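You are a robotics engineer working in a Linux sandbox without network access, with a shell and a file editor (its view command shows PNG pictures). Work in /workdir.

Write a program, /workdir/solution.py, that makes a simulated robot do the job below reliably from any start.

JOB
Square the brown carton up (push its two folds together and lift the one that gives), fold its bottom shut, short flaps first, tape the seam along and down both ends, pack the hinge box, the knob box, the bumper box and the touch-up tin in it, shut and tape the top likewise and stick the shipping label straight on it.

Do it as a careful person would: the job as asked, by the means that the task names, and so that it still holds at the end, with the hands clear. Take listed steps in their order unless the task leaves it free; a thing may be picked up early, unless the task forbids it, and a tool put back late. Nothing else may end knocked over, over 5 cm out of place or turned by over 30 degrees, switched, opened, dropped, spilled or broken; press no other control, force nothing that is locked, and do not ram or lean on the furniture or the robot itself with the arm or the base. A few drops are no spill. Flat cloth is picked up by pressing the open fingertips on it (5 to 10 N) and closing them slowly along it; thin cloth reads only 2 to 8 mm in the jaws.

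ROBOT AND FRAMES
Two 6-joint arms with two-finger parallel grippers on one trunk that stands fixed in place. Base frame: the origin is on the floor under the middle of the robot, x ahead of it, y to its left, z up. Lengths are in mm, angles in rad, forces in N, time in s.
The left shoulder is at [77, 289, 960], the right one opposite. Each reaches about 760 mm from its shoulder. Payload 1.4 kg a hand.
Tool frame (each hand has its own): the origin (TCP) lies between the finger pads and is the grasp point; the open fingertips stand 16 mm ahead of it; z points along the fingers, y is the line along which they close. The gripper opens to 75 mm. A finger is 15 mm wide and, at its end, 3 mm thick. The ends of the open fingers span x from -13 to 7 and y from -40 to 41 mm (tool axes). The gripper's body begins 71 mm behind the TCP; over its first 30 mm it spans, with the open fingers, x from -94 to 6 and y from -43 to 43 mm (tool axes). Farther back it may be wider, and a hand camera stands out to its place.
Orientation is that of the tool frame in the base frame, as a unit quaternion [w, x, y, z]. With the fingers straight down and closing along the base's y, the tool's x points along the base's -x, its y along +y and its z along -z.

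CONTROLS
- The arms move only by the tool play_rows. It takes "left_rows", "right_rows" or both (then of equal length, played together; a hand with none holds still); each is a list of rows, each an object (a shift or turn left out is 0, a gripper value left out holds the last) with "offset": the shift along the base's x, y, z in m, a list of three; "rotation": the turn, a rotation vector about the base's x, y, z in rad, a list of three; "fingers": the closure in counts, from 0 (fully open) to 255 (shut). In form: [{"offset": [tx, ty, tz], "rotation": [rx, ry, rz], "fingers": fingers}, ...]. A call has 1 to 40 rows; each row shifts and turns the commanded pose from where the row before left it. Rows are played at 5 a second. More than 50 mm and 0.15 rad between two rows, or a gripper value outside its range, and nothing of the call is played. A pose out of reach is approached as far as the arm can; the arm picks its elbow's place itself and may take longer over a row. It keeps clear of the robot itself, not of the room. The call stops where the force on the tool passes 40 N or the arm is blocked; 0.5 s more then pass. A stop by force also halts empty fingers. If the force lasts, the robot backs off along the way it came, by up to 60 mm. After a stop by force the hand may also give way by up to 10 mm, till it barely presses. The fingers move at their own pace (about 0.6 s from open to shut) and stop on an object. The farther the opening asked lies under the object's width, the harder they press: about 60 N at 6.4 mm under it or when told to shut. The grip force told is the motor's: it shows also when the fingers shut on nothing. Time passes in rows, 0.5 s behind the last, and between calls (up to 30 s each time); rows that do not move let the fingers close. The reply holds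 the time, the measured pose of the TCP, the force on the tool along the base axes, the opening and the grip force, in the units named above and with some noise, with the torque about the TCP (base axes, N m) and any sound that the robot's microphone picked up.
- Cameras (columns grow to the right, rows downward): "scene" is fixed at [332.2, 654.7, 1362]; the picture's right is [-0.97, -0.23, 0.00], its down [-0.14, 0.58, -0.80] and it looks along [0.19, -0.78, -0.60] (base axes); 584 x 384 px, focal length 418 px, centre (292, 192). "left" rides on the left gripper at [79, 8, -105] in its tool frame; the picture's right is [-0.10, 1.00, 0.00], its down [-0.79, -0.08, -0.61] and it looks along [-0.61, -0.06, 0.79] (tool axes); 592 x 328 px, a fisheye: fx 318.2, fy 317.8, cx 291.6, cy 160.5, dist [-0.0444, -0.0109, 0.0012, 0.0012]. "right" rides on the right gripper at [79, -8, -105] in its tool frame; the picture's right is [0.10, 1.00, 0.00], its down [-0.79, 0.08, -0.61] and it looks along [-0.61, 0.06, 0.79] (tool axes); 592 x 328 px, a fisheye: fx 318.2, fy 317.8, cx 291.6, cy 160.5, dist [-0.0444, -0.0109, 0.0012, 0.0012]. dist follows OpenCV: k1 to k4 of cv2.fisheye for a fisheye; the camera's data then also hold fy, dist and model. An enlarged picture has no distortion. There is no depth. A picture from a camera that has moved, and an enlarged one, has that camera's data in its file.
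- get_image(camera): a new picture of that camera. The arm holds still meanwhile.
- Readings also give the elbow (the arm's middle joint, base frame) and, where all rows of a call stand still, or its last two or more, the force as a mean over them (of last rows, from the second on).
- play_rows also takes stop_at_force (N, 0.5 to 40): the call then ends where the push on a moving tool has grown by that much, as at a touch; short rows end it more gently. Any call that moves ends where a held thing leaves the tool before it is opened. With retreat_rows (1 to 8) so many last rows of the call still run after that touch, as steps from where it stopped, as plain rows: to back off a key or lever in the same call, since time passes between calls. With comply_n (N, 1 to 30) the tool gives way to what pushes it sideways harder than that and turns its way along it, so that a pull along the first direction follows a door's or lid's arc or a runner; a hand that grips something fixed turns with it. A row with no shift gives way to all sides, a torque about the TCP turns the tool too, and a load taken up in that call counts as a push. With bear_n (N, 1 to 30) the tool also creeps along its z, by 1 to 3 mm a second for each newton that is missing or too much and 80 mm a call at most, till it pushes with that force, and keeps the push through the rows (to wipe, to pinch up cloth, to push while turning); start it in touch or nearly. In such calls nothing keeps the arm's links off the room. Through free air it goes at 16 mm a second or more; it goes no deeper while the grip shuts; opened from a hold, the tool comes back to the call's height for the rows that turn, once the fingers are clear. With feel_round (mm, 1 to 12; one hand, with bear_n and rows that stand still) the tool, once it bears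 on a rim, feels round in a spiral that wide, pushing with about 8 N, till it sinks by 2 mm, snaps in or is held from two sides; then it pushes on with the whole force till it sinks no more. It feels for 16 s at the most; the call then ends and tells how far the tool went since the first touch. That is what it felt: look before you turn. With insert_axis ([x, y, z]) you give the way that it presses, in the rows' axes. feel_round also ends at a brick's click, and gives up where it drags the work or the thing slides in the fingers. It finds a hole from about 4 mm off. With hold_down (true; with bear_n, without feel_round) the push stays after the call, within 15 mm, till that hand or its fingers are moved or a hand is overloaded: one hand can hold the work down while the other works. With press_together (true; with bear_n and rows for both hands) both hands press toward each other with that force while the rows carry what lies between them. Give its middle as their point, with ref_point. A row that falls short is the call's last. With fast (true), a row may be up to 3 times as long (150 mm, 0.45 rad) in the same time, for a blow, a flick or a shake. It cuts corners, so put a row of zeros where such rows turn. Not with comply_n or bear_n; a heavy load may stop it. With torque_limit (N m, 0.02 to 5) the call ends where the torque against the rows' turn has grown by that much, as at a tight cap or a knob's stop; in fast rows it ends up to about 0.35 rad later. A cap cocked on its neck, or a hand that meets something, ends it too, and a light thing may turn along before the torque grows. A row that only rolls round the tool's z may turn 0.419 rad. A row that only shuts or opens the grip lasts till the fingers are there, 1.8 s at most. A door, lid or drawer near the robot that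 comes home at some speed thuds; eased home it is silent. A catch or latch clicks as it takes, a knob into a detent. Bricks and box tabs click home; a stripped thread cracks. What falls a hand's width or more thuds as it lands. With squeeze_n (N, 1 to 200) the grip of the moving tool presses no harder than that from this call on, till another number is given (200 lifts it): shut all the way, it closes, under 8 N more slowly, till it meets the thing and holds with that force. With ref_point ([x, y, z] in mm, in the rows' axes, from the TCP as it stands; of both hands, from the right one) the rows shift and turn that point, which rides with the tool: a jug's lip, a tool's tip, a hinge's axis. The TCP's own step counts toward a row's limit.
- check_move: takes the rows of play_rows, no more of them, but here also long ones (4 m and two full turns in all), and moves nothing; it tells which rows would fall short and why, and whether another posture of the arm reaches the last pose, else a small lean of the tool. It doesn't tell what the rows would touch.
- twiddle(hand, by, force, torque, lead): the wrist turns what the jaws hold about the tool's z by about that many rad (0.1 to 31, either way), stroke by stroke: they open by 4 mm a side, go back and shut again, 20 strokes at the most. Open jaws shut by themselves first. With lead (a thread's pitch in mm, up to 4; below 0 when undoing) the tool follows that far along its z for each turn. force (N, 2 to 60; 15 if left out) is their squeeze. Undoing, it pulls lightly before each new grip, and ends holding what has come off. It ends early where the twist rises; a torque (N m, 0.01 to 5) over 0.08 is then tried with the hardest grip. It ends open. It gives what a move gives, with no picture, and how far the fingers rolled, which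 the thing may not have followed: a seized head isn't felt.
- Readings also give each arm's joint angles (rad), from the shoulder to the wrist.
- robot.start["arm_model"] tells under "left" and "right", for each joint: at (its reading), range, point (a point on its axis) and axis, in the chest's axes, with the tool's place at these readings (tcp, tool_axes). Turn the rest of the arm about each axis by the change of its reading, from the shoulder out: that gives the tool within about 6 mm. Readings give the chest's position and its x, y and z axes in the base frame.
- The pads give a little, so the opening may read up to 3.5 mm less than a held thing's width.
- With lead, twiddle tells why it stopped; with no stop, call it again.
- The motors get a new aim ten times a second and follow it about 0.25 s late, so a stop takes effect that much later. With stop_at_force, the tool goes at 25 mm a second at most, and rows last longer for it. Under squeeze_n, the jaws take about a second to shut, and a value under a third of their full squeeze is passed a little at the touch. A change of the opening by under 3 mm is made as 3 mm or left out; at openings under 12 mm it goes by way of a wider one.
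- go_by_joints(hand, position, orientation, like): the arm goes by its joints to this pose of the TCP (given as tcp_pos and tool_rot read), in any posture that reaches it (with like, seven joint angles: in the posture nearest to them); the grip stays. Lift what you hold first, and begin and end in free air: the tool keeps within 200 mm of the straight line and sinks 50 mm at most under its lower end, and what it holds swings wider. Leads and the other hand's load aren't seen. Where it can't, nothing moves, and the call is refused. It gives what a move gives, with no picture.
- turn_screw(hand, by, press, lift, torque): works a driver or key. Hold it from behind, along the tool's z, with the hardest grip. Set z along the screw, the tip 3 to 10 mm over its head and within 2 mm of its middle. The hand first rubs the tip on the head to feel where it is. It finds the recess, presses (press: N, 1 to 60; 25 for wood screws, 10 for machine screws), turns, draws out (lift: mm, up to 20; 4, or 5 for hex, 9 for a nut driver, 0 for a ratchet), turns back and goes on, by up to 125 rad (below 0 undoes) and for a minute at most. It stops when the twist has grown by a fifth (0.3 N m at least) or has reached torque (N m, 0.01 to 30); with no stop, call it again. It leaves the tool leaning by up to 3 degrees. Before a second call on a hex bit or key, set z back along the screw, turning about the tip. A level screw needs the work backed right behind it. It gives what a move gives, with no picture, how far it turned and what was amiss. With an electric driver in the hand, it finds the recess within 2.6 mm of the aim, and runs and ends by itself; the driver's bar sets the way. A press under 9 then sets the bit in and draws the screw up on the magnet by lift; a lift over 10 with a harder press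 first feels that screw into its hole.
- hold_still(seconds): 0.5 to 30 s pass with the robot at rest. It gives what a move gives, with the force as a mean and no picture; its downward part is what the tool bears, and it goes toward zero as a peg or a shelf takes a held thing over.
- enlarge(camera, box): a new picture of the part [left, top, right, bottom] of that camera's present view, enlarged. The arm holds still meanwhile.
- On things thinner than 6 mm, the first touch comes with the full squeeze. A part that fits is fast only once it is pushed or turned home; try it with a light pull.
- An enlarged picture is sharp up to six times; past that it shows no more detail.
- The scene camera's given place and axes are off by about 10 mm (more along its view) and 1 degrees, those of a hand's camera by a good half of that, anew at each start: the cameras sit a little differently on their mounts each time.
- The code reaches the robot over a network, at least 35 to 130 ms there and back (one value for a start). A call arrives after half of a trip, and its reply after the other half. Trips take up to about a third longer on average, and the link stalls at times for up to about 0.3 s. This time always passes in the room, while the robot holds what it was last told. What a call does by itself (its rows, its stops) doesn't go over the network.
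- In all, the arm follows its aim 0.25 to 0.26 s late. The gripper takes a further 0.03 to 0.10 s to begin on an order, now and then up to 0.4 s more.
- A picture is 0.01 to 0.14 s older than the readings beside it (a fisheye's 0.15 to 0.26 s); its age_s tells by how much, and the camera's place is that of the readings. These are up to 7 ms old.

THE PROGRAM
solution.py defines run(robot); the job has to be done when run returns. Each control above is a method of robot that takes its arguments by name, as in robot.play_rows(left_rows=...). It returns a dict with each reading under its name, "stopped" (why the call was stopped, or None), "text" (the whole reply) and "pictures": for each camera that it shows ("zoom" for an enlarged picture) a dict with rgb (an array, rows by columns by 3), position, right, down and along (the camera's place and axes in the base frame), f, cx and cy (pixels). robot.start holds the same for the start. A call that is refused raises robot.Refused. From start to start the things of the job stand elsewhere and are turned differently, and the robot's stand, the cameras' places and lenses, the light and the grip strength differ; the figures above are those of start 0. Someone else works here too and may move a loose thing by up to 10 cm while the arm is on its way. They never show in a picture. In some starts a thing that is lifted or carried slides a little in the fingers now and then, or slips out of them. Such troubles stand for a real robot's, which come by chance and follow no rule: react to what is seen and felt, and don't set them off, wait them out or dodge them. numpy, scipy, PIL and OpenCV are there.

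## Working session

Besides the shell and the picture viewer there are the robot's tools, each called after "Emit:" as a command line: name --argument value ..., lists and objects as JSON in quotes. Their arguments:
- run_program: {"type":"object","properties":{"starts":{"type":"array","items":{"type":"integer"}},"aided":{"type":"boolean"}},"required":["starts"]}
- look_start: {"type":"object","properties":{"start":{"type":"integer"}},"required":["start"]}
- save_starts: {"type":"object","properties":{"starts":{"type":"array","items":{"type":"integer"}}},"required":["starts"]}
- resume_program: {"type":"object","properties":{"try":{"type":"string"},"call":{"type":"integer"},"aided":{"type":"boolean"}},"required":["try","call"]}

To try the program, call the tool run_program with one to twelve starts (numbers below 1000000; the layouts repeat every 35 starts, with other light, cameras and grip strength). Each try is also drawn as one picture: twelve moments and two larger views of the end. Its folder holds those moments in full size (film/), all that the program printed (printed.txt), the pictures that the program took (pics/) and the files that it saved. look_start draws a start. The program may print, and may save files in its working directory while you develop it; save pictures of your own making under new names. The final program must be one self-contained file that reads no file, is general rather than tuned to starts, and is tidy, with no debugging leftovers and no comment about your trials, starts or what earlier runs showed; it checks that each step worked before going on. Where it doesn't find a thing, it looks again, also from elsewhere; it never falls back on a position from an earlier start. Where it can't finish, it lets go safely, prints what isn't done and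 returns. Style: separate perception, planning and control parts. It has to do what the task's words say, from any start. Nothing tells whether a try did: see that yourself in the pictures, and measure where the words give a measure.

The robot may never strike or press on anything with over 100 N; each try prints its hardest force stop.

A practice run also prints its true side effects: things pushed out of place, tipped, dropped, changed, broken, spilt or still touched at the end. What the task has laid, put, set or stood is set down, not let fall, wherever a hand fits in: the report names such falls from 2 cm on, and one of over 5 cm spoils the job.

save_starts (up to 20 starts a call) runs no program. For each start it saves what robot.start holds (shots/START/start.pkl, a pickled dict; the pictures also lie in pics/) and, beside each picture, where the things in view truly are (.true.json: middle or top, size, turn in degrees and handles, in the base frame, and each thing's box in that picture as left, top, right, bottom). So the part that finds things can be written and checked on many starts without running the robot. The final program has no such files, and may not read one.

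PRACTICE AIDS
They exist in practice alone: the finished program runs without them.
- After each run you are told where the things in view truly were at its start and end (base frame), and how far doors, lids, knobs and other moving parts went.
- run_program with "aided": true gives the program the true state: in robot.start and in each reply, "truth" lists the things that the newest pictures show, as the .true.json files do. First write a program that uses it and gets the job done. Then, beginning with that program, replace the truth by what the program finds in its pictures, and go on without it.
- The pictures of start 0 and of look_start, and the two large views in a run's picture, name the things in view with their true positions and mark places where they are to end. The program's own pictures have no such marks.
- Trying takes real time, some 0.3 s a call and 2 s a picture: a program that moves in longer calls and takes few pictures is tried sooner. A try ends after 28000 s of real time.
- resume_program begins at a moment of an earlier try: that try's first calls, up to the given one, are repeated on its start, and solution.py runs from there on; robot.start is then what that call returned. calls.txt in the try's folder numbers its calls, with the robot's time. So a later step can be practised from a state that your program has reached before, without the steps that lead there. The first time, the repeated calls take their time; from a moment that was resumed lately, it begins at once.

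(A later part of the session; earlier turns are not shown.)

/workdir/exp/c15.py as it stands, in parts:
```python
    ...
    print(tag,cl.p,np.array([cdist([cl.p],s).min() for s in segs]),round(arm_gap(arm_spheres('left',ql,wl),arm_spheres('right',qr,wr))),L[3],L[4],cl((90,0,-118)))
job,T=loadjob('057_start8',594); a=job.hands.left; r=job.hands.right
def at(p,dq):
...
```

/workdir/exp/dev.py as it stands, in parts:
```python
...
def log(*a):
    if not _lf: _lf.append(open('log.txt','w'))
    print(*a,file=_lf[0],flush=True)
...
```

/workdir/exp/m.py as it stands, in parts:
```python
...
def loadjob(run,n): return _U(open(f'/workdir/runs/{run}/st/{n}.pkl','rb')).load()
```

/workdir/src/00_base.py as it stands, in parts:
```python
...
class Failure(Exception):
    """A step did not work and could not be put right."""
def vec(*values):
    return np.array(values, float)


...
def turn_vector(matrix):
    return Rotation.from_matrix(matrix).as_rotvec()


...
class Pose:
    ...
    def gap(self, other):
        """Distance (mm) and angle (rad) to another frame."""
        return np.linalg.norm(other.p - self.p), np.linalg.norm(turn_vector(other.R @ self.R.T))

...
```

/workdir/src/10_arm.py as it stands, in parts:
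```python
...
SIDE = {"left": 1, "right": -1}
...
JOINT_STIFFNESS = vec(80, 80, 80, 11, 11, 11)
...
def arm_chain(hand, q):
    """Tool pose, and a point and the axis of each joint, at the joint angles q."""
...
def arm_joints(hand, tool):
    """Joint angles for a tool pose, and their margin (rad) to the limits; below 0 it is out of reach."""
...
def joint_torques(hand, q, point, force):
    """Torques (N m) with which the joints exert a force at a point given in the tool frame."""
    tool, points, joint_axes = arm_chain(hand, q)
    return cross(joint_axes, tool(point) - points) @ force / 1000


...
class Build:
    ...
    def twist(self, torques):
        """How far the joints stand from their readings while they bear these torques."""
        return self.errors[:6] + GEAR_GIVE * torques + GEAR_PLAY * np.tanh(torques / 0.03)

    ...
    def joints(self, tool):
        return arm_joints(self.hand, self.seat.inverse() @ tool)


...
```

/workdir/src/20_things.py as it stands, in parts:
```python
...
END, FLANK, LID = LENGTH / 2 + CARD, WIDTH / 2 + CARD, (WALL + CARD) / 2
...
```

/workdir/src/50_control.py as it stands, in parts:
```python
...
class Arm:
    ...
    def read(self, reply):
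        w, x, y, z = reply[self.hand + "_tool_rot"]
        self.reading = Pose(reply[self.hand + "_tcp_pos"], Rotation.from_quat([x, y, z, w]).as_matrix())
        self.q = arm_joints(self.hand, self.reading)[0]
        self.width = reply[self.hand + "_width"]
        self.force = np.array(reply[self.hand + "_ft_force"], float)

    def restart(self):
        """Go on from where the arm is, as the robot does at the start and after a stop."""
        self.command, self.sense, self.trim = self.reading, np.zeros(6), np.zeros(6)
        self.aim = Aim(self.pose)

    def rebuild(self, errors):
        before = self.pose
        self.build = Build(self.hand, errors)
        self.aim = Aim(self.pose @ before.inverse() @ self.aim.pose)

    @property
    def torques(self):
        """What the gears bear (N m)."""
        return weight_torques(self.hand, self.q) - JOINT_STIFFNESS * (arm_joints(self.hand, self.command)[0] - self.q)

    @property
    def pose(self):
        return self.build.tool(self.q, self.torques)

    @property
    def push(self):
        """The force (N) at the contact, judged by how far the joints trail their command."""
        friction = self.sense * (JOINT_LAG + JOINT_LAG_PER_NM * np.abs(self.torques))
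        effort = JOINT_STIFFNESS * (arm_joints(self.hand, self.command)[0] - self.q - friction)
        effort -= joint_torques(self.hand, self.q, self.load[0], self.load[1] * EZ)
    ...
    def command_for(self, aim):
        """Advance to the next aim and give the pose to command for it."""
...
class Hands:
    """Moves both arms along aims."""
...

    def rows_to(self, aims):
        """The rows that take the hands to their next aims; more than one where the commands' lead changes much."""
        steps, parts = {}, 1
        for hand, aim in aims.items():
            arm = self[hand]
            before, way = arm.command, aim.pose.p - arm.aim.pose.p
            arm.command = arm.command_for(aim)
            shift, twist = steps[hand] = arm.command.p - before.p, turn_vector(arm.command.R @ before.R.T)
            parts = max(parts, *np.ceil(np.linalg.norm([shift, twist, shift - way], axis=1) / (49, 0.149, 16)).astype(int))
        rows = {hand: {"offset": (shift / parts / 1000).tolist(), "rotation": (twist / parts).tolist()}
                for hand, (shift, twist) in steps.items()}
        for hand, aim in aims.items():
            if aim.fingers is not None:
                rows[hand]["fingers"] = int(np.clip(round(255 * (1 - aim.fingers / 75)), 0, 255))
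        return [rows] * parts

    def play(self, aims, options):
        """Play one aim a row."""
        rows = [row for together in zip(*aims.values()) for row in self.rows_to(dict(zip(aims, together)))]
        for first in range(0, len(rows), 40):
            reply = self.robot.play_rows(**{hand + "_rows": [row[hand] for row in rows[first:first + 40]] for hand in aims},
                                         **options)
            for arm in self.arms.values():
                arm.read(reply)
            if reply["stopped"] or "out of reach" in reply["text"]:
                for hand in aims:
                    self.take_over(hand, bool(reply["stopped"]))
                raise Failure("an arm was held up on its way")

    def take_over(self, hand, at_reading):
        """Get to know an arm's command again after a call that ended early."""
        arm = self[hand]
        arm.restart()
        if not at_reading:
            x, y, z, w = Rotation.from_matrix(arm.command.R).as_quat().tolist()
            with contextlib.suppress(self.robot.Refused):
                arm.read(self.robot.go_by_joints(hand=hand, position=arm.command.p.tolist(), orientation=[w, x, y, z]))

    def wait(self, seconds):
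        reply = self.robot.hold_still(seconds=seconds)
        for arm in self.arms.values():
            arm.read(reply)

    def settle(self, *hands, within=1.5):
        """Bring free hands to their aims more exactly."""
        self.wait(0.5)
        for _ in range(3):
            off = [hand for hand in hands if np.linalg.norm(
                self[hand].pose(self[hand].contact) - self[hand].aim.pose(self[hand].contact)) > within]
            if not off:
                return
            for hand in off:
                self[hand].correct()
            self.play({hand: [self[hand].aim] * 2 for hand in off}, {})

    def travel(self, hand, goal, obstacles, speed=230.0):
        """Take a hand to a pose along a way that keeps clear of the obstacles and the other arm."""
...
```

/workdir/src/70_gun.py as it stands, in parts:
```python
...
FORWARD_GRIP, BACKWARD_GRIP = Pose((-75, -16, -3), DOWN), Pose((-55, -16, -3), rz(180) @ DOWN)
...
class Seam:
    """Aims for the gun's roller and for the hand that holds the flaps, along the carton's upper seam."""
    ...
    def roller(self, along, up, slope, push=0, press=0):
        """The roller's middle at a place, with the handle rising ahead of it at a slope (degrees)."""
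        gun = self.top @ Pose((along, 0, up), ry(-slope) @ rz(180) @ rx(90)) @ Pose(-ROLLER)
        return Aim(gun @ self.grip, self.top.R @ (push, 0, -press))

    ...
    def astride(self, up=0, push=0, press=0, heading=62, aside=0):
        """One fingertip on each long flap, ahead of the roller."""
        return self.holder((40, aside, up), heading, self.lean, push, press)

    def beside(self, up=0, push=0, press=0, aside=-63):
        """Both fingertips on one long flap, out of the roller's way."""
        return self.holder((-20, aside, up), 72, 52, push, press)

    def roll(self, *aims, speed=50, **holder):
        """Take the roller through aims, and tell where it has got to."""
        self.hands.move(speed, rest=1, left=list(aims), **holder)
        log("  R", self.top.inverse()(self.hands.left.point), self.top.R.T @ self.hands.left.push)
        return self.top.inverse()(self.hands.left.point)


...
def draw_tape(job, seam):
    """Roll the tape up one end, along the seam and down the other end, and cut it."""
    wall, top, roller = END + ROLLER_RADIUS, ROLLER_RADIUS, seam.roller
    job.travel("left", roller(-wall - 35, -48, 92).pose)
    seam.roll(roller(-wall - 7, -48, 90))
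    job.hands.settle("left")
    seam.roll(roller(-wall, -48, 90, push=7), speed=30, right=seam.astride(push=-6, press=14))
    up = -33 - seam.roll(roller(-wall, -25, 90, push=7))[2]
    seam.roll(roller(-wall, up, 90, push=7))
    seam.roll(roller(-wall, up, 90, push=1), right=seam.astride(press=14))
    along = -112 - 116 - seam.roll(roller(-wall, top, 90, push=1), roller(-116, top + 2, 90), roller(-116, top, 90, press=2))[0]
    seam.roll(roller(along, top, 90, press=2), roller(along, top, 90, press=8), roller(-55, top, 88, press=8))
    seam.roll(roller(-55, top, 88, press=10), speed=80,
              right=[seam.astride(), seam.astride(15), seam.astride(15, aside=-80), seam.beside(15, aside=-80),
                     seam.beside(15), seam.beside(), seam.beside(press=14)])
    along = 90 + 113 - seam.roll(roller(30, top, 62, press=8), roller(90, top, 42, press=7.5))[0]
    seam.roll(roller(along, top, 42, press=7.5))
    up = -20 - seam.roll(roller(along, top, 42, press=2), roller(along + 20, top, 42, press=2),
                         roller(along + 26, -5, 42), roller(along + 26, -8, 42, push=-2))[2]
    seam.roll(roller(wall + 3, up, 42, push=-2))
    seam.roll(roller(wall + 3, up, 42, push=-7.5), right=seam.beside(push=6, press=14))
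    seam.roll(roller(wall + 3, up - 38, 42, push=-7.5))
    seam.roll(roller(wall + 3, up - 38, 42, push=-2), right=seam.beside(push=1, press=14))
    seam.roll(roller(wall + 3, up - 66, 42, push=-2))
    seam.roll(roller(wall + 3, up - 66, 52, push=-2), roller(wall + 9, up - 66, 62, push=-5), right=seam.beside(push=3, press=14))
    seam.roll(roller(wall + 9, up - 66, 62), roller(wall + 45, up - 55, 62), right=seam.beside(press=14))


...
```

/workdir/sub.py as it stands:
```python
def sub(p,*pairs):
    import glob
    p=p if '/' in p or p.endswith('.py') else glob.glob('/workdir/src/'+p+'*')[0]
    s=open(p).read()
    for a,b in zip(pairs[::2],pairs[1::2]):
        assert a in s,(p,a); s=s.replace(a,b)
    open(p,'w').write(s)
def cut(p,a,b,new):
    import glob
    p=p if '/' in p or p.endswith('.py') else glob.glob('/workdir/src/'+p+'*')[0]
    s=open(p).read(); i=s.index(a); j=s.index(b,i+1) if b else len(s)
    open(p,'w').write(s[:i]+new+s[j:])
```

```bash
cd /workdir && sed -i "s/'057_start8',594/'057_start8',593/" exp/c15.py && python3 exp/c15.py
```

```text
594 [ 252.  -79. 1053.] [144. 112. 196.] 45 [ 136.  136. 1050.] [ 167.   70. 1064.] [198.   3. 942.]
step1 [ 252.  -81. 1059.] [140. 110. 197.] 42 [ 136.  134. 1049.] [ 166.   68. 1065.] [198.  -2. 945.]
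step5 [ 252.  -86. 1079.] [126. 101. 204.] 28 [ 136.  127. 1056.] [ 165.   62. 1076.] [200. -13. 960.]
j2 ok [ 261.  -96. 1083.] [133.  91. 180.] 24 [ 144.  117. 1065.] [ 174.   52. 1084.] [211. -20. 966.]
j1 blk [ 254.  -83. 1123.] [128. 100. 199.] 20 [ 140.  126. 1071.] [ 169.   64. 1100.] [211. -23. 995.]
j2 ok [ 266. -104. 1098.] [120.  79. 180.] 11 [ 149.  109. 1074.] [ 178.   45. 1094.] [216. -30. 979.]
j2 held [ 270. -113. 1143.] [100.  70. 194.] -16 [ 154.   96. 1095.] [ 183.   34. 1122.] [ 226.  -51. 1016.]
205 [ 217.  -98. 1129.] [113. 106. 236.] 15 [ 115.  123. 1129.] [ 137.   53. 1142.] [ 170.  -10. 1019.]
      [1. 1. 0.] [ 2. -2. -1.] [-5. -0. 13.] [ -0.  -0. -15.]
206 [ 252.  -70. 1138.] [139. 114. 207.] 32 [ 137.  145. 1136.] [ 170.   80. 1150.] [ 200.   14. 1028.]
      [ 1. -7. -4.] [ 1. -2. -1.] [-4.  0. 12.] [ -0.  -0. -15.]
208 [ 248.  -85. 1159.] [123. 105. 216.] 19 [ 139.  133. 1144.] [ 170.   68. 1161.] [ 201.   -6. 1043.]
      [-1.  5. -5.] [ 1. -2. -1.] [-4. -0. 13.] [ -0.  -0. -15.]
209 [ 254.  -84. 1164.] [125. 106. 213.] 16 [ 140.  131. 1145.] [ 170.   67. 1164.] [ 203.   -8. 1047.]
      [-2.  6. -6.] [ 2. -3. -2.] [-4.  0. 13.] [ -0.  -0. -15.]
210 [ 255.  -84. 1167.] [125. 106. 214.] 15 [ 140.  130. 1146.] [ 170.   65. 1166.] [ 204.  -10. 1049.]
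      [-1.  6. -6.] [ 2. -2. -2.] [-5. -0. 12.] [ -0.  -0. -15.]
211 [ 255.  -84. 1167.] [125. 106. 214.] 15 [ 140.  130. 1146.] [ 170.   65. 1166.] [ 204.  -10. 1049.]
      [-1.  6. -6.] [ 2. -2. -2.] [-5. -0. 12.] [ -0.  -0. -15.]
212 [ 289.  -61. 1163.] [155. 113. 184.] 19 [ 151.  139. 1144.] [ 187.   77. 1163.] [ 239.   16. 1046.]
      [-6.  2. -5.] [ 5.  1. -1.] [-2.  1. 14.] [ -3.  -2. -15.]
214 [ 285.  -51. 1206.] [170. 143. 214.] 37 [ 147.  148. 1177.] [ 182.   86. 1199.] [ 237.   21. 1085.]
      [-4. -4. -9.] [ 4.  2. -0.] [-2. -0. 13.] [ -3.  -2. -15.]
215 [ 283.  -49. 1227.] [180. 158. 229.] 48 [ 146.  150. 1198.] [ 181.   89. 1220.] [ 236.   23. 1106.]
      [-0. -0. -9.] [ 1.  0. -0.] [-2.  0. 14.] [ -3.  -2. -15.]
217 [ 283.  -59. 1151.] [155. 113. 184.] 24 [ 156.  146. 1191.] [ 195.   83. 1192.] [ 221.   39. 1059.]
      [-1. -0. -2.] [-0. -2. -7.] [-5. -0. 13.] [ -1.  -1. -15.]
219 [ 353.  -27. 1139.] [215. 113. 133.] 22 [ 211.  165. 1183.] [ 266.  116. 1183.] [ 287.   71. 1049.]
      [-6.  2.  2.] [ 2. -1. -8.] [-2. -1. 13.] [ -2.  -1. -15.]
220 [ 353.  -27. 1139.] [215. 113. 133.] 22 [ 211.  165. 1183.] [ 266.  116. 1183.] [ 287.   71. 1049.]
      [-6.  2.  2.] [ 2. -1. -8.] [-2. -1. 13.] [ -2.  -1. -15.]
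592 [ 215. -105. 1040.] [128. 125. 227.] 30 [ 112.  115. 1041.] [ 132.   45. 1054.] [165. -18. 931.]
      [0. 1. 2.] [ 0. -0.  0.] [-3.  0. 13.] [ -0.  -1. -14.]
593 [ 252.  -79. 1053.] [144. 112. 196.] 45 [ 136.  136. 1050.] [ 167.   70. 1064.] [198.   3. 942.]
      [ 2. -6. -7.] [ 1. -1. -1.] [-5. -0. 15.] [ -0.  -1. -14.]
```

```bash
cd /workdir && grep TEXT runs/058_start8/log.txt | cut -c1-220; grep -E '^#2(0[5-9]|1[0-5]) .* l ' runs/044_start8/log.txt | cut -c1-150
```

```text
  TEXT 600 stopped in row 1 (left hand): the arm was blocked; the commanded pose is now the measured one
  TEXT 603 stopped in row 10 (left hand): the arm was blocked; the commanded pose is now the measured one
  TEXT 605 left hand out of reach, approached as far as the arm can: row 1 (row 1: the arm would meet the other arm; short by 16.0 mm and 0.035 rad)
#205 t428.5 l aim [272.1 -62.4 883.8] err [-7.   5.6 -9.2] [ 1.6  0.7 -1.5] P [ 1.6 -1.7 -1.1] w 21.8
#206 t429.9 l aim [296.1 -48.  883.8] err [ -1.7  11.1 -10.4] [1.7 0.5 0.6] P [ 0.8 -1.7 -0.7] w 21.8
#208 t432.0 l aim [296.1 -48.  883.8] err [-2.3  5.  -5.6] [ 0.9  0.3 -0.2] P [ 1.  -1.7 -1.5] w 21.8
#209 t433.0 l aim [296.1 -48.  883.8] err [-1.9  2.8 -3.3] [ 0.4  0.3 -0.2] P [ 1.6 -2.5 -1.9] w 21.8
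#210 t434.0 l aim [296.1 -48.  883.8] err [ 0.4 -0.6  0.9] [-0.2  0.3  0.4] P [ 1.6 -2.4 -1.8] w 21.8
#212 t435.7 l aim [301.5 -44.8 883.8] err [4.4 2.9 0.8] [ 0.2 -0.2  1. ] P [ 5.1  0.5 -1.1] w 21.8
#214 t437.6 l aim [301.5 -44.8 903.8] err [ 9.  -4.4 10.6] [-1.4 -1.2  1. ] P [ 4.3  1.6 -0.2] w 21.8
#215 t439.4 l aim [301.5 -44.8 924.8] err [38.6 18.5 16.4] [ 0.9 -5.2  5. ] P [ 1.1  0.2 -0.2] w 21.8
```

```bash
cd /workdir && python3 - <<'E'
from sub import *
sub('70','''    seam.roll(roller(-wall - 7, -48, 90))
    job.hands.settle("left")
''','''    seam.roll(roller(-wall - 7, -48, 90))
''','''self.top.R.T @ self.hands.left.push)''','''self.top.R.T @ self.hands.left.push, round(self.hands.left.command.gap(self.hands.left.reading)[0]))''')
E
./mk e38 056_start8 575
```

```text
GAPS {} GUARD {}
dry ok, rows 452
```

Emit:
resume_program --try "056_start8" --call 575 --aided true

```text
start 8: the program ran to its end; ended at 1063 s after 18 calls; force stops 0; side effects: parcel back top is still touched; parcel front top is still touched; parcel gun is still touched; parcel gun does not stay where it was left; picture: runs/059_start8/film.png
truly, at the start (base frame, mm): brown carton middle [425.0, 155.0, 742.0], turned -90.0 degrees; hinge box middle [325.0, -199.0, 762.0], turned -158.0 degrees; brown carton inside top [380.0, 155.0, 828.0], turned -90.0 degrees; knob box middle [343.0, -383.0, 765.0], turned -12.0 degrees; bumper box middle [368.0, -297.0, 754.0], turned 104.0 degrees; touch-up tin middle [454.0, -314.0, 758.0], turned -143.0 degrees; shipping label middle [615.0, -260.0, 815.0], turned -90.0 degrees; brown carton front bottom flap middle [331.0, 155.0, 742.0], turned to 0.0 degrees (shut 90.0, open 0.0); brown carton left bottom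 flap middle [335.0, 190.0, 749.0], turned to 0.0 degrees (shut 90.0, open 0.0); brown carton back bottom flap middle [331.0, -15.0, 752.0], turned to 0.0 degrees (shut 90.0, open 0.0); brown carton left wall middle [425.0, 190.0, 749.0], turned to 2.0 degrees (shut 90.0, open 0.0); brown carton back wall middle [425.0, -15.0, 752.0], turned to 178.0 degrees (shut 90.0, open 0.0); brown carton front top flap middle [519.0, 155.0, 742.0], turned to 0.0 degrees (shut 90.0, open 0.0); brown carton left top flap middle [515.0, 190.0, 749.0], turned to 0.0 degrees (shut 90.0, open 0.0); brown carton back top flap middle [519.0, -15.0, 752.0], turned to 0.0 degrees (shut 90.0, open 0.0); red tape gun middle [444.0, 402.0, 769.0], turned 5.0 degrees
truly, at the end (base frame, mm): brown carton middle [460.0, -61.0, 792.0], turned -149.0 degrees; brown carton back top flap middle [398.0, 55.0, 845.0], turned to 87.3 degrees (shut 90.0, open 0.0); brown carton front top flap middle [438.0, -24.0, 843.0], turned to 89.4 degrees (shut 90.0, open 0.0); brown carton left top flap middle [485.0, 57.0, 833.0], turned to 98.7 degrees (shut 90.0, open 0.0); red tape gun middle [253.0, -68.0, 912.0], turned 128.0 degrees; brown carton right top flap middle [351.0, -26.0, 837.0], turned to 93.3 degrees (shut 90.0, open 0.0); brown carton left wall middle [523.0, 78.0, 792.0], turned to 92.0 degrees (shut 90.0, open 0.0); brown carton back wall middle [376.0, 92.0, 792.0], turned to 88.0 degrees (shut 90.0, open 0.0); brown carton back bottom flap middle [398.0, 55.0, 742.0], turned to 90.0 degrees (shut 90.0, open 0.0); leaflet middle [809.0, 70.0, 873.0], turned -90.0 degrees; label feeder middle [641.0, -260.0, 777.0], turned -90.0 degrees
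truly, parts that move: brown carton front bottom flap turns from 90 (shut) to 0 (open) degrees: 0 at the start, 0 to 90 on the way, 90 at the end; brown carton left bottom flap turns from 90 (shut) to 0 (open) degrees: 0 at the start, 0 to 0 on the way, 0 at the end; brown carton back bottom flap turns from 90 (shut) to 0 (open) degrees: 0 at the start, 0 to 90 on the way, 90 at the end; brown carton left wall turns from 90 (shut) to 0 (open) degrees: 2 at the start, 2 to 92.1 on the way, 92 at the end; brown carton back wall turns from 90 (shut) to 0 (open) degrees: 178 at the start, 87.9 to 178 on the way, 88 at the end; brown carton front top flap turns from 90 (shut) to 0 (open) degrees: 0 at the start, 0 to 90.3 on the way, 89.4 at the end; brown carton left top flap turns from 90 (shut) to 0 (open) degrees: 0 at the start, 0 to 98.7 on the way, 98.7 at the end; brown carton back top flap turns from 90 (shut) to 0 (open) degrees: 0 at the start, 0 to 90.5 on the way, 87.3 at the end
```

```bash
cd /workdir && W=130 ./last 'STOP|TEXT|==|ERR|  CE|Fail|  G |FOLD|HOLD|  R |MOVE' 3 0.8
```

```text
runs/059_start8/
  HOLD [42.4  1.3  1.7]
  R [-138.6    9.2  -57.8] [-0.1 -0.4  0.1] 44
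  STOP 593 stopped in row 5 (right hand): the arm was blocked (hand on something outside); the commanded pose is now the measured 
  TEXT 593 heard: rip
  TEXT 593 stopped in row 5 (right hand): the arm was blocked (hand on something outside); the commanded pose is now the measured 
ERROR ^^^^^^^^^^^^^^^^^^^^^^^^^^^^^^^^^^^^^^^^^^^^^^^^^^^^^^^^^^^^^^^^^^^^^^^^^^^^^
    raise Failure("an arm was held up on its way")
<run_path>.Failure: an arm was held up on its way
```

```bash
cd /workdir && cat > exp/e39.py <<'E'
import re
def main(robot,job,H):
    a=H.right; np.set_printoptions(precision=2); seam=Seam(job,BACKWARD_GRIP)
    q0=a.q.copy()
    def cmd(f): return arm_chain('right',q0+joint_torques('right',q0,a.contact,seam.top.R@f)/JOINT_STIFFNESS)[0]
    def go(fs,tag,**kw):
        rows=[]; cs=[]; before=a.reading; g0=a.command.gap(before)[0]
        for f in fs:
            c=cmd(vec(*f)); rows.append({"offset":((c.p-a.command.p)/1000).tolist(),"rotation":turn_vector(c.R@a.command.R.T).tolist()}); a.command=c; cs.append(c)
        t=robot.last['time_s']; r=robot.play_rows(right_rows=rows,**kw); a.read(r); k=len(fs)
        if r['stopped']: k=int(re.search(r'row (\d+)',r['stopped']).group(1))
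        if tag or r['stopped']: log('X',tag,'BLK' if r['stopped'] else 'ok',k,fs[k-1],round(r['time_s']-t,1),round(g0),np.array(cs[k-1].gap(a.reading)),a.reading.p-before.p,a.force)
        if r['stopped']: a.command=a.reading
        return r['stopped']
    def back():
        if a.command is a.reading: go([(0,0,-2),(0,0,-6),(0,0,-10),(0,0,-10)],'')
        else:
            go([(0,0,-20),(0,0,-16),(0,0,-13),(0,0,-10),(0,0,-10)],'')
    P=lambda fs:[(0,0,-round(float(f),1)) for f in fs]
    go(P([13,10,10]),'init')
    go(P(np.linspace(10.5,24,28)),'slow'); back()
    go(P(np.linspace(12,24,7)),'mid'); back()
    go(P([14,18,21,24,24,24,24]),'fast+rest'); back()
    go(P([14,18,21,24]),'fast'); 
    if a.command is not a.reading: go(P([24]*4),'rest')
    back()
    for f in range(12,25,2):
        if go(P([f]),'single'): break
    back()
    for f in range(12,25,4):
        if go(P([f-2,f,f]),'double'): break
E
./mk e39 057_start8 591
```

```text
GAPS {} GUARD {}
dry ok, rows 97
```

Emit:
resume_program --try "057_start8" --call 591

```text
start 8: the program ran to its end; ended at 1082 s after 18 calls; force stops 0; side effects: parcel back top is still touched; parcel front top is still touched; parcel gun is still touched; picture: runs/060_start8/film.png
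truly, at the start (base frame, mm): brown carton middle [425.0, 155.0, 742.0], turned -90.0 degrees; hinge box middle [325.0, -199.0, 762.0], turned -158.0 degrees; brown carton inside top [380.0, 155.0, 828.0], turned -90.0 degrees; knob box middle [343.0, -383.0, 765.0], turned -12.0 degrees; bumper box middle [368.0, -297.0, 754.0], turned 104.0 degrees; touch-up tin middle [454.0, -314.0, 758.0], turned -143.0 degrees; shipping label middle [615.0, -260.0, 815.0], turned -90.0 degrees; brown carton front bottom flap middle [331.0, 155.0, 742.0], turned to 0.0 degrees (shut 90.0, open 0.0); brown carton left bottom flap middle [335.0, 190.0, 749.0], turned to 0.0 degrees (shut 90.0, open 0.0); brown carton back bottom flap middle [331.0, -15.0, 752.0], turned to 0.0 degrees (shut 90.0, open 0.0); brown carton left wall middle [425.0, 190.0, 749.0], turned to 2.0 degrees (shut 90.0, open 0.0); brown carton back wall middle [425.0, -15.0, 752.0], turned to 178.0 degrees (shut 90.0, open 0.0); brown carton front top flap middle [519.0, 155.0, 742.0], turned to 0.0 degrees (shut 90.0, open 0.0); brown carton left top flap middle [515.0, 190.0, 749.0], turned to 0.0 degrees (shut 90.0, open 0.0); brown carton back top flap middle [519.0, -15.0, 752.0], turned to 0.0 degrees (shut 90.0, open 0.0); red tape gun middle [444.0, 402.0, 769.0], turned 5.0 degrees
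truly, at the end (base frame, mm): brown carton middle [460.0, -61.0, 792.0], turned -149.0 degrees; brown carton left top flap middle [485.0, 57.0, 833.0], turned to 98.7 degrees (shut 90.0, open 0.0); brown carton front top flap middle [437.0, -24.0, 844.0], turned to 88.9 degrees (shut 90.0, open 0.0); brown carton back top flap middle [398.0, 55.0, 844.0], turned to 88.9 degrees (shut 90.0, open 0.0); red tape gun middle [368.0, 436.0, 865.0], turned -56.0 degrees; brown carton left wall middle [523.0, 78.0, 792.0], turned to 92.0 degrees (shut 90.0, open 0.0); brown carton back wall middle [376.0, 92.0, 792.0], turned to 88.0 degrees (shut 90.0, open 0.0); brown carton right top flap middle [351.0, -26.0, 837.0], turned to 93.3 degrees (shut 90.0, open 0.0); brown carton back bottom flap middle [398.0, 55.0, 742.0], turned to 90.0 degrees (shut 90.0, open 0.0); leaflet middle [809.0, 70.0, 873.0], turned -90.0 degrees; label feeder middle [641.0, -260.0, 777.0], turned -90.0 degrees
truly, parts that move: brown carton front bottom flap turns from 90 (shut) to 0 (open) degrees: 0 at the start, 0 to 90 on the way, 90 at the end; brown carton left bottom flap turns from 90 (shut) to 0 (open) degrees: 0 at the start, 0 to 0 on the way, 0 at the end; brown carton back bottom flap turns from 90 (shut) to 0 (open) degrees: 0 at the start, 0 to 90 on the way, 90 at the end; brown carton left wall turns from 90 (shut) to 0 (open) degrees: 2 at the start, 2 to 92.1 on the way, 92 at the end; brown carton back wall turns from 90 (shut) to 0 (open) degrees: 178 at the start, 87.9 to 178 on the way, 88 at the end; brown carton front top flap turns from 90 (shut) to 0 (open) degrees: 0 at the start, 0 to 90.4 on the way, 88.9 at the end; brown carton left top flap turns from 90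 (shut) to 0 (open) degrees: 0 at the start, 0 to 98.7 on the way, 98.7 at the end; brown carton back top flap turns from 90 (shut) to 0 (open) degrees: 0 at the start, 0 to 90.5 on the way, 88.9 at the end
```

```bash
cd /workdir && W=170 ./last '^X |ERR|Refus|reach' 3 0.8
```

```text
runs/060_start8/
X init ok 3 (0, 0, -10.0) 1.2 94 [64.44  0.2 ] [0.6 1.7 1.4] [-0.8  0.3 10.3]
X slow BLK 28 (0, 0, -24.0) 6.7 64 [151.43   0.49] [-0.8  3.   2.3] [1.  0.9 2.4]
X mid BLK 7 (0, 0, -24.0) 2.5 64 [152.01   0.49] [2.  3.3 1.7] [-0.1 -0.3  4.5]
X fast+rest BLK 7 (0, 0, -24.0) 2.5 65 [153.57   0.49] [0.6 3.  3. ] [-0.5 -0.1  3.1]
X fast BLK 4 (0, 0, -24.0) 1.9 66 [153.31   0.49] [0.6 2.2 2.5] [ 0.3 -0.4  2.5]
X single ok 1 (0, 0, -12.0) 0.8 66 [77.35  0.24] [-0.3 -0.4 -0.4] [ 1.7  0.2 13.6]
X single ok 1 (0, 0, -14.0) 0.8 77 [88.62  0.28] [-0.2 -0.9 -0.6] [ 0.9 -0.2 16. ]
X single ok 1 (0, 0, -16.0) 0.8 89 [100.16   0.32] [-0.3 -0.2 -0.5] [-0.8  0.1 16.8]
X single ok 1 (0, 0, -18.0) 0.8 100 [111.82   0.35] [-0.7  0.4 -0.4] [-1.1 -0.1 18.9]
X single BLK 1 (0, 0, -20.0) 1.3 112 [130.13   0.42] [1.6 3.8 5. ] [1.6 0.8 3.4]
X double ok 3 (0, 0, -12.0) 1.2 66 [77.15  0.24] [ 0.  -1.  -0.7] [ 3.1  2.2 12.3]
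X double ok 3 (0, 0, -16.0) 1.2 77 [100.2    0.32] [-1.  -0.3 -1. ] [-0.3  0.4 15.2]
X double BLK 3 (0, 0, -20.0) 1.7 100 [130.71   0.42] [1.5 4.  5.1] [ 2.  -1.2  3.1]
```

```bash
cd /workdir
python3 - <<'E'
from sub import *
cut('50','    def rows_to(self','    def take_over','''    def play(self, aims, options):
        """Play one aim a row. No call may end with a command far ahead, since that counts as a blocked arm."""
        steps, rows = [dict(zip(aims, together)) for together in zip(*aims.values())], []
        for step in steps:
            rows += self.rows_to(step)
            if len(rows) > 32 or step is steps[-1]:
                strained = [self[hand] for hand in step if self[hand].strained]
                if strained:
                    rows += self.rows_to(step)
                    for arm in strained:
                        arm.sense = np.zeros(6)
                    rows += self.rows_to(step)
                self.send(rows, options)
                rows = []

    def rows_to(self, aims):
        """The rows that take the hands on to their next aims."""
        commands = {hand: self[hand].command_for(aim) for hand, aim in aims.items()}
        gaps = np.array([self[hand].command.gap(command) for hand, command in commands.items()])
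        parts = int(max(1, np.ceil((gaps / (49.0, 0.149)).max())))
        row = {}
        for hand, command in commands.items():
            arm = self[hand]
            row[hand] = {"offset": ((command.p - arm.command.p) / parts / 1000).tolist(),
                         "rotation": (turn_vector(command.R @ arm.command.R.T) / parts).tolist()}
            if aims[hand].fingers is not None:
                row[hand]["fingers"] = int(np.clip(round(255 * (1 - aims[hand].fingers / 75)), 0, 255))
            arm.command = command
        return [row] * parts

    def send(self, rows, options):
        for first in range(0, len(rows), 40):
            batch = {hand + "_rows": [row[hand] for row in rows[first:first + 40]] for hand in rows[0]}
            reply = self.robot.play_rows(**batch, **options)
            for arm in self.arms.values():
                arm.read(reply)
            if reply["stopped"] or "out of reach" in reply["text"]:
                for hand in SIDE if reply["stopped"] else rows[0]:
                    self.take_over(hand, bool(reply["stopped"]))
                raise Failure("an arm was held up on its way")

''')
sub('50','''    @property
    def point(self):''','''    @property
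    def strained(self):
        """Whether the command lies unusually far ahead for the force that is meant."""
        return self.command.gap(self.aim.pose)[0] > max(48, 6 * np.linalg.norm(self.aim.force))

    @property
    def point(self):''')
sub('70','''    seam.roll(roller(-wall - 7, -48, 90))
''','''    seam.roll(roller(-wall - 7, -48, 90))
    job.hands.settle("left")
''')
sub('50','return self.command.gap(self.aim.pose)[0] > max','''reading = arm_chain(self.hand, self.build.joints(self.aim.pose)[0] - self.build.twist(self.torques))[0]
        return self.command.gap(reading)[0] > max''')
E
./mk e38 056_start8 575
```

```text
GAPS {} GUARD {595: 15}
dry ok, rows 431
```

Emit:
resume_program --try "056_start8" --call 575 --aided true

```text
start 8: the program ran to its end; ended at 1066 s after 21 calls; force stops 0; side effects: parcel back top is still touched; parcel front top is still touched; parcel gun is still touched; parcel gun does not stay where it was left; picture: runs/061_start8/film.png
truly, at the start (base frame, mm): brown carton middle [425.0, 155.0, 742.0], turned -90.0 degrees; hinge box middle [325.0, -199.0, 762.0], turned -158.0 degrees; brown carton inside top [380.0, 155.0, 828.0], turned -90.0 degrees; knob box middle [343.0, -383.0, 765.0], turned -12.0 degrees; bumper box middle [368.0, -297.0, 754.0], turned 104.0 degrees; touch-up tin middle [454.0, -314.0, 758.0], turned -143.0 degrees; shipping label middle [615.0, -260.0, 815.0], turned -90.0 degrees; brown carton front bottom flap middle [331.0, 155.0, 742.0], turned to 0.0 degrees (shut 90.0, open 0.0); brown carton left bottom flap middle [335.0, 190.0, 749.0], turned to 0.0 degrees (shut 90.0, open 0.0); brown carton back bottom flap middle [331.0, -15.0, 752.0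], turned to 0.0 degrees (shut 90.0, open 0.0); brown carton left wall middle [425.0, 190.0, 749.0], turned to 2.0 degrees (shut 90.0, open 0.0); brown carton back wall middle [425.0, -15.0, 752.0], turned to 178.0 degrees (shut 90.0, open 0.0); brown carton front top flap middle [519.0, 155.0, 742.0], turned to 0.0 degrees (shut 90.0, open 0.0); brown carton left top flap middle [515.0, 190.0, 749.0], turned to 0.0 degrees (shut 90.0, open 0.0); brown carton back top flap middle [519.0, -15.0, 752.0], turned to 0.0 degrees (shut 90.0, open 0.0); red tape gun middle [444.0, 402.0, 769.0], turned 5.0 degrees
truly, at the end (base frame, mm): brown carton middle [460.0, -61.0, 792.0], turned -149.0 degrees; brown carton left top flap middle [485.0, 57.0, 833.0], turned to 98.7 degrees (shut 90.0, open 0.0); brown carton front top flap middle [438.0, -24.0, 844.0], turned to 89.2 degrees (shut 90.0, open 0.0); brown carton back top flap middle [398.0, 54.0, 844.0], turned to 88.5 degrees (shut 90.0, open 0.0); red tape gun middle [254.0, -70.0, 915.0], turned 125.0 degrees; brown carton left wall middle [523.0, 78.0, 792.0], turned to 92.0 degrees (shut 90.0, open 0.0); brown carton right top flap middle [351.0, -27.0, 837.0], turned to 93.3 degrees (shut 90.0, open 0.0); brown carton back wall middle [376.0, 91.0, 792.0], turned to 88.0 degrees (shut 90.0, open 0.0); brown carton back bottom flap middle [399.0, 54.0, 742.0], turned to 90.0 degrees (shut 90.0, open 0.0); brown carton right wall middle [314.0, -47.0, 792.0], turned to 92.0 degrees (shut 90.0, open 0.0); leaflet middle [809.0, 70.0, 873.0], turned -90.0 degrees; label feeder middle [641.0, -260.0, 777.0], turned -90.0 degrees
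truly, parts that move: brown carton front bottom flap turns from 90 (shut) to 0 (open) degrees: 0 at the start, 0 to 90 on the way, 90 at the end; brown carton left bottom flap turns from 90 (shut) to 0 (open) degrees: 0 at the start, 0 to 0 on the way, 0 at the end; brown carton back bottom flap turns from 90 (shut) to 0 (open) degrees: 0 at the start, 0 to 90 on the way, 90 at the end; brown carton left wall turns from 90 (shut) to 0 (open) degrees: 2 at the start, 2 to 92.1 on the way, 92 at the end; brown carton back wall turns from 90 (shut) to 0 (open) degrees: 178 at the start, 87.9 to 178 on the way, 88 at the end; brown carton front top flap turns from 90 (shut) to 0 (open) degrees: 0 at the start, 0 to 90.3 on the way, 89.2 at the end; brown carton left top flap turns from 90 (shut) to 0 (open) degrees: 0 at the start, 0 to 98.7 on the way, 98.7 at the end; brown carton back top flap turns from 90 (shut) to 0 (open) degrees: 0 at the start, 0 to 90.5 on the way, 88.5 at the end
```

```bash
cd /workdir && W=130 ./last 'STOP|TEXT|==|ERR|  CE|Fail|  G |FOLD|HOLD|  R |MOVE' 3 0.8
```

```text
runs/061_start8/
  HOLD [43.3  2.5  1.9]
  R [-138.4    7.9  -57.2] [-0.2  0.7  0.9] 41
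  STOP 596 stopped in row 7 (right hand): the arm was blocked (hand on something outside); the commanded pose is now the measured 
  TEXT 596 heard: rip
  TEXT 596 stopped in row 7 (right hand): the arm was blocked (hand on something outside); the commanded pose is now the measured 
ERROR  line 1331, in roll
    raise Failure("an arm was held up on its way")
<run_path>.Failure: an arm was held up on its way
```

View /workdir/v/a.png

```text
The path /workdir/v/a.png does not exist. Please provide a valid path.
```

```bash
cd /workdir && grep -E '^#59[0-9]' runs/061_start8/log.txt | cut -c1-130; cat > exp/c15.py <<'E'
exec(open('exp/m.py').read())
np.set_printoptions(precision=3)
job,T=loadjob('061_start8',591); seam=Seam(job,BACKWARD_GRIP); a=job.hands.right
print(a.command.gap(a.reading),a.force,a.trim,a.sense)
for z in (1,0):
  for push,press in ((0,14),(-6,14),(-6,12),(-4,12),(6,14)):
    a.sense=a.sense*z; c=a.command_for(seam.astride(push=push,press=press)); print(z,push,press,np.array(c.gap(a.reading)),arm_joints('right',c)[0]-a.q,c.p-a.reading.p)
for push,press in ((0,14),(6,14)):
    aim=seam.beside(push=push,press=press); a.command_for(aim); a.sense*=0; print(np.array(a.command_for(aim).gap(aim.pose)))
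E
python3 exp/c15.py
```

```text
#590 t1056.2 l aim [271.3 -67.1 797.1] err [ -1.   11.6 -12.7] [ 1.8  0.8 -0.1] P [-1.9  2.5  3.4] w 21.8
#591 t1057.8 l aim [295.  -52.2 797.1] err [-0.5  9.  -9.2] [1.4 0.5 0.1] P [-0.5  0.4  0.9] w 21.8
#593 t1060.3 l aim [295.  -52.2 797.1] err [ 1.1  5.  -4.3] [0.4 0.5 0.4] P [-1.9  2.5  2.9] w 21.8
#594 t1061.7 l aim [295.  -52.2 797.1] err [ 1.7  5.4 -3.7] [0.5 0.4 0.5] P [-1.5  1.9  2.3] w 21.8
#595 t1063.1 l aim [295.  -52.2 797.1] err [ 1.   4.5 -3.4] [0.5 0.4 0.2] P [-1.5  1.9  2.3] w 21.8
(np.float64(90.2900321513368), np.float64(0.2900421545987684)) [ 0.2  0.7 14.3] [ 0.003 -0.001 -0.004 -0.002  0.004  0.001] [0. 0. 0. 0. 0. 0.]
1 0 14 [90.29  0.29] [ 0.001  0.077  0.063  0.116  0.144 -0.005] [-36.415 -42.921 -70.598]
1 -6 14 [122.184   0.439] [0.01  0.087 0.089 0.234 0.114 0.022] [-75.728 -54.58  -78.837]
1 -6 12 [109.49    0.397] [0.01  0.074 0.08  0.217 0.095 0.022] [-69.074 -47.668 -70.317]
1 -4 12 [98.306  0.345] [0.007 0.071 0.071 0.178 0.105 0.013] [-56.24  -43.638 -67.8  ]
1 6 14 [64.548  0.193] [-0.007  0.067  0.036 -0.005  0.173 -0.031] [  3.417 -31.839 -56.045]
0 0 14 [90.29  0.29] [ 0.001  0.077  0.063  0.116  0.144 -0.005] [-36.415 -42.921 -70.598]
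0 -6 14 [122.184   0.439] [0.01  0.087 0.089 0.234 0.114 0.022] [-75.728 -54.58  -78.837]
0 -6 12 [109.49    0.397] [0.01  0.074 0.08  0.217 0.095 0.022] [-69.074 -47.668 -70.317]
0 -4 12 [98.306  0.345] [0.007 0.071 0.071 0.178 0.105 0.013] [-56.24  -43.638 -67.8  ]
0 6 14 [64.548  0.193] [-0.007  0.067  0.036 -0.005  0.173 -0.031] [  3.417 -31.839 -56.045]
[75.454  0.279]
[61.181  0.19 ]
```

```bash
cd /workdir && python3 - <<'E'
from sub import *
cut('50','''            if reply["stopped"] or "out of reach"''','    def wait','''            if reply["stopped"] or "out of reach" in reply["text"]:
                arrived = all(self[hand].pose.gap(self[hand].aim.pose)[0] < 25 for hand in rows[0])
                harmless = arrived and "blocked" in str(reply["stopped"])
                for hand in SIDE if reply["stopped"] else rows[0]:
                    self.take_over(hand, harmless)
                if not harmless:
                    raise Failure("an arm was held up on its way")
                return

    def take_over(self, hand, keep_aim):
        """Get to know an arm's command again after a call that was cut short."""
        arm, aim = self[hand], self[hand].aim
        arm.restart()
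        if keep_aim:
            arm.aim = aim
        x, y, z, w = Rotation.from_matrix(arm.command.R).as_quat().tolist()
        with contextlib.suppress(self.robot.Refused):
            arm.read(self.robot.go_by_joints(hand=hand, position=arm.command.p.tolist(), orientation=[w, x, y, z]))

''')
sub('70','seam.astride(push=-6, press=14)','seam.astride(push=-5, press=12)')
E
./mk e38 056_start8 575
```

```text
GAPS {} GUARD {}
dry ok, rows 431
```

Emit:
resume_program --try "056_start8" --call 575 --aided true

```text
start 8: the program ran to its end; ended at 1060 s after 18 calls; force stops 0; side effects: parcel back top is still touched; parcel front top is still touched; parcel gun is still touched; picture: runs/062_start8/film.png
truly, at the start (base frame, mm): brown carton middle [425.0, 155.0, 742.0], turned -90.0 degrees; hinge box middle [325.0, -199.0, 762.0], turned -158.0 degrees; brown carton inside top [380.0, 155.0, 828.0], turned -90.0 degrees; knob box middle [343.0, -383.0, 765.0], turned -12.0 degrees; bumper box middle [368.0, -297.0, 754.0], turned 104.0 degrees; touch-up tin middle [454.0, -314.0, 758.0], turned -143.0 degrees; shipping label middle [615.0, -260.0, 815.0], turned -90.0 degrees; brown carton front bottom flap middle [331.0, 155.0, 742.0], turned to 0.0 degrees (shut 90.0, open 0.0); brown carton left bottom flap middle [335.0, 190.0, 749.0], turned to 0.0 degrees (shut 90.0, open 0.0); brown carton back bottom flap middle [331.0, -15.0, 752.0], turned to 0.0 degrees (shut 90.0, open 0.0); brown carton left wall middle [425.0, 190.0, 749.0], turned to 2.0 degrees (shut 90.0, open 0.0); brown carton back wall middle [425.0, -15.0, 752.0], turned to 178.0 degrees (shut 90.0, open 0.0); brown carton front top flap middle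 [519.0, 155.0, 742.0], turned to 0.0 degrees (shut 90.0, open 0.0); brown carton left top flap middle [515.0, 190.0, 749.0], turned to 0.0 degrees (shut 90.0, open 0.0); brown carton back top flap middle [519.0, -15.0, 752.0], turned to 0.0 degrees (shut 90.0, open 0.0); red tape gun middle [444.0, 402.0, 769.0], turned 5.0 degrees
truly, at the end (base frame, mm): brown carton middle [460.0, -61.0, 792.0], turned -149.0 degrees; brown carton left top flap middle [485.0, 57.0, 833.0], turned to 98.7 degrees (shut 90.0, open 0.0); brown carton front top flap middle [438.0, -24.0, 847.0], turned to 85.0 degrees (shut 90.0, open 0.0); brown carton back top flap middle [398.0, 54.0, 847.0], turned to 85.3 degrees (shut 90.0, open 0.0); red tape gun middle [224.0, -89.0, 911.0], turned 96.0 degrees; brown carton left wall middle [523.0, 78.0, 792.0], turned to 92.1 degrees (shut 90.0, open 0.0); brown carton back wall middle [376.0, 91.0, 792.0], turned to 87.9 degrees (shut 90.0, open 0.0); brown carton right top flap middle [351.0, -27.0, 837.0], turned to 93.4 degrees (shut 90.0, open 0.0); brown carton back bottom flap middle [398.0, 54.0, 742.0], turned to 90.0 degrees (shut 90.0, open 0.0); leaflet middle [809.0, 70.0, 873.0], turned -90.0 degrees; label feeder middle [641.0, -260.0, 777.0], turned -90.0 degrees
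truly, parts that move: brown carton front bottom flap turns from 90 (shut) to 0 (open) degrees: 0 at the start, 0 to 90 on the way, 90 at the end; brown carton left bottom flap turns from 90 (shut) to 0 (open) degrees: 0 at the start, 0 to 0 on the way, 0 at the end; brown carton back bottom flap turns from 90 (shut) to 0 (open) degrees: 0 at the start, 0 to 90 on the way, 90 at the end; brown carton left wall turns from 90 (shut) to 0 (open) degrees: 2 at the start, 2 to 92.1 on the way, 92.1 at the end; brown carton back wall turns from 90 (shut) to 0 (open) degrees: 178 at the start, 87.9 to 178 on the way, 87.9 at the end; brown carton front top flap turns from 90 (shut) to 0 (open) degrees: 0 at the start, 0 to 90.3 on the way, 85 at the end; brown carton left top flap turns from 90 (shut) to 0 (open) degrees: 0 at the start, 0 to 98.7 on the way, 98.7 at the end; brown carton back top flap turns from 90 (shut) to 0 (open) degrees: 0 at the start, 0 to 90.5 on the way, 85.3 at the end
```

```bash
cd /workdir && W=130 ./last 'STOP|TEXT|==|ERR|  CE|Fail|  G |FOLD|HOLD|  R |MOVE' 3 0.8
```

```text
runs/062_start8/
  HOLD [42.5  1.   1.9]
  STOP 591 stopped in row 33 (left hand): the arm was blocked; the commanded pose is now the measured one
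  TEXT 591 stopped in row 33 (left hand): the arm was blocked; the commanded pose is now the measured one
ERROR ^^^^^^^^^^^^^^^^^^^^^^^^^
    raise Failure("an arm was held up on its way")
<run_path>.Failure: an arm was held up on its way
```

View /workdir/v/a.png

```text
The path /workdir/v/a.png does not exist. Please provide a valid path.
```

```bash
cd /workdir && python3 - <<'E'
from sub import *
sub('50','''                strained = [self[hand] for hand in step if self[hand].strained]
''','''                if step is not steps[-1]:
                    rows += self.rows_to(step) * 2
                strained = [self[hand] for hand in step if self[hand].strained]
''','[0] < 25 for hand in rows[0]','[0] < 40 for hand in rows[0]')
E
./mk e38 056_start8 575
```

```text
GAPS {} GUARD {}
dry ok, rows 431
```

Emit:
resume_program --try "056_start8" --call 575 --aided true

```text
start 8: the program ran to its end; ended at 1075 s after 28 calls; force stops 0; side effects: parcel back top is still touched; parcel front top is still touched; parcel gun is still touched; parcel gun does not stay where it was left; picture: runs/063_start8/film.png
truly, at the start (base frame, mm): brown carton middle [425.0, 155.0, 742.0], turned -90.0 degrees; hinge box middle [325.0, -199.0, 762.0], turned -158.0 degrees; brown carton inside top [380.0, 155.0, 828.0], turned -90.0 degrees; knob box middle [343.0, -383.0, 765.0], turned -12.0 degrees; bumper box middle [368.0, -297.0, 754.0], turned 104.0 degrees; touch-up tin middle [454.0, -314.0, 758.0], turned -143.0 degrees; shipping label middle [615.0, -260.0, 815.0], turned -90.0 degrees; brown carton front bottom flap middle [331.0, 155.0, 742.0], turned to 0.0 degrees (shut 90.0, open 0.0); brown carton left bottom flap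 middle [335.0, 190.0, 749.0], turned to 0.0 degrees (shut 90.0, open 0.0); brown carton back bottom flap middle [331.0, -15.0, 752.0], turned to 0.0 degrees (shut 90.0, open 0.0); brown carton left wall middle [425.0, 190.0, 749.0], turned to 2.0 degrees (shut 90.0, open 0.0); brown carton back wall middle [425.0, -15.0, 752.0], turned to 178.0 degrees (shut 90.0, open 0.0); brown carton front top flap middle [519.0, 155.0, 742.0], turned to 0.0 degrees (shut 90.0, open 0.0); brown carton left top flap middle [515.0, 190.0, 749.0], turned to 0.0 degrees (shut 90.0, open 0.0); brown carton back top flap middle [519.0, -15.0, 752.0], turned to 0.0 degrees (shut 90.0, open 0.0); red tape gun middle [444.0, 402.0, 769.0], turned 5.0 degrees
truly, at the end (base frame, mm): brown carton middle [460.0, -61.0, 792.0], turned -149.0 degrees; brown carton left top flap middle [485.0, 57.0, 833.0], turned to 98.7 degrees (shut 90.0, open 0.0); brown carton front top flap middle [438.0, -24.0, 843.0], turned to 90.4 degrees (shut 90.0, open 0.0); brown carton back top flap middle [399.0, 54.0, 843.0], turned to 90.5 degrees (shut 90.0, open 0.0); red tape gun middle [258.0, -77.0, 965.0], turned 125.0 degrees; brown carton left wall middle [523.0, 78.0, 792.0], turned to 92.0 degrees (shut 90.0, open 0.0); brown carton right top flap middle [352.0, -27.0, 837.0], turned to 93.3 degrees (shut 90.0, open 0.0); brown carton back wall middle [376.0, 91.0, 792.0], turned to 88.0 degrees (shut 90.0, open 0.0); brown carton back bottom flap middle [399.0, 54.0, 742.0], turned to 90.0 degrees (shut 90.0, open 0.0); brown carton right wall middle [314.0, -47.0, 792.0], turned to 92.0 degrees (shut 90.0, open 0.0); leaflet middle [809.0, 70.0, 873.0], turned -90.0 degrees; label feeder middle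 [641.0, -260.0, 777.0], turned -90.0 degrees
truly, parts that move: brown carton front bottom flap turns from 90 (shut) to 0 (open) degrees: 0 at the start, 0 to 90 on the way, 90 at the end; brown carton left bottom flap turns from 90 (shut) to 0 (open) degrees: 0 at the start, 0 to 0 on the way, 0 at the end; brown carton back bottom flap turns from 90 (shut) to 0 (open) degrees: 0 at the start, 0 to 90 on the way, 90 at the end; brown carton left wall turns from 90 (shut) to 0 (open) degrees: 2 at the start, 2 to 92.1 on the way, 92 at the end; brown carton back wall turns from 90 (shut) to 0 (open) degrees: 178 at the start, 87.9 to 178 on the way, 88 at the end; brown carton front top flap turns from 90 (shut) to 0 (open) degrees: 0 at the start, 0 to 90.4 on the way, 90.4 at the end; brown carton left top flap turns from 90 (shut) to 0 (open) degrees: 0 at the start, 0 to 98.7 on the way, 98.7 at the end; brown carton back top flap turns from 90 (shut) to 0 (open) degrees: 0 at the start, 0 to 90.5 on the way, 90.5 at the end
```

```bash
cd /workdir && W=130 ./last 'STOP|TEXT|==|ERR|  CE|Fail|  G |FOLD|HOLD|  R |MOVE' 3 0.8
```

```text
runs/063_start8/
  HOLD [42.3 -0.2  1.7]
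  R [-139.1    9.8  -56.6] [ 0.1 -2.8 -1.8] 41
  TEXT 598 heard: rip
  R [-131.     0.5  -48.2] [ 6.6 -0.2  0.1] 53
  TEXT 599 heard: rip
  R [-130.7    3.5  -30.1] [6.4 2.1 2.4] 57
  TEXT 600 heard: rip
  R [-130.6    3.1  -10.2] [6.  4.9 4.5] 60
  R [-127.6    3.2   -9.5] [0.  4.1 3.9] 51
  TEXT 602 left hand out of reach, approached as far as the arm can: row 1 (row 1: the arm would meet the other arm; short by 10.0
ERROR  line 1338, in roll
    raise Failure("an arm was held up on its way")
<run_path>.Failure: an arm was held up on its way
```

View /workdir/v/a.png

```text
The path /workdir/v/a.png does not exist. Please provide a valid path.
```

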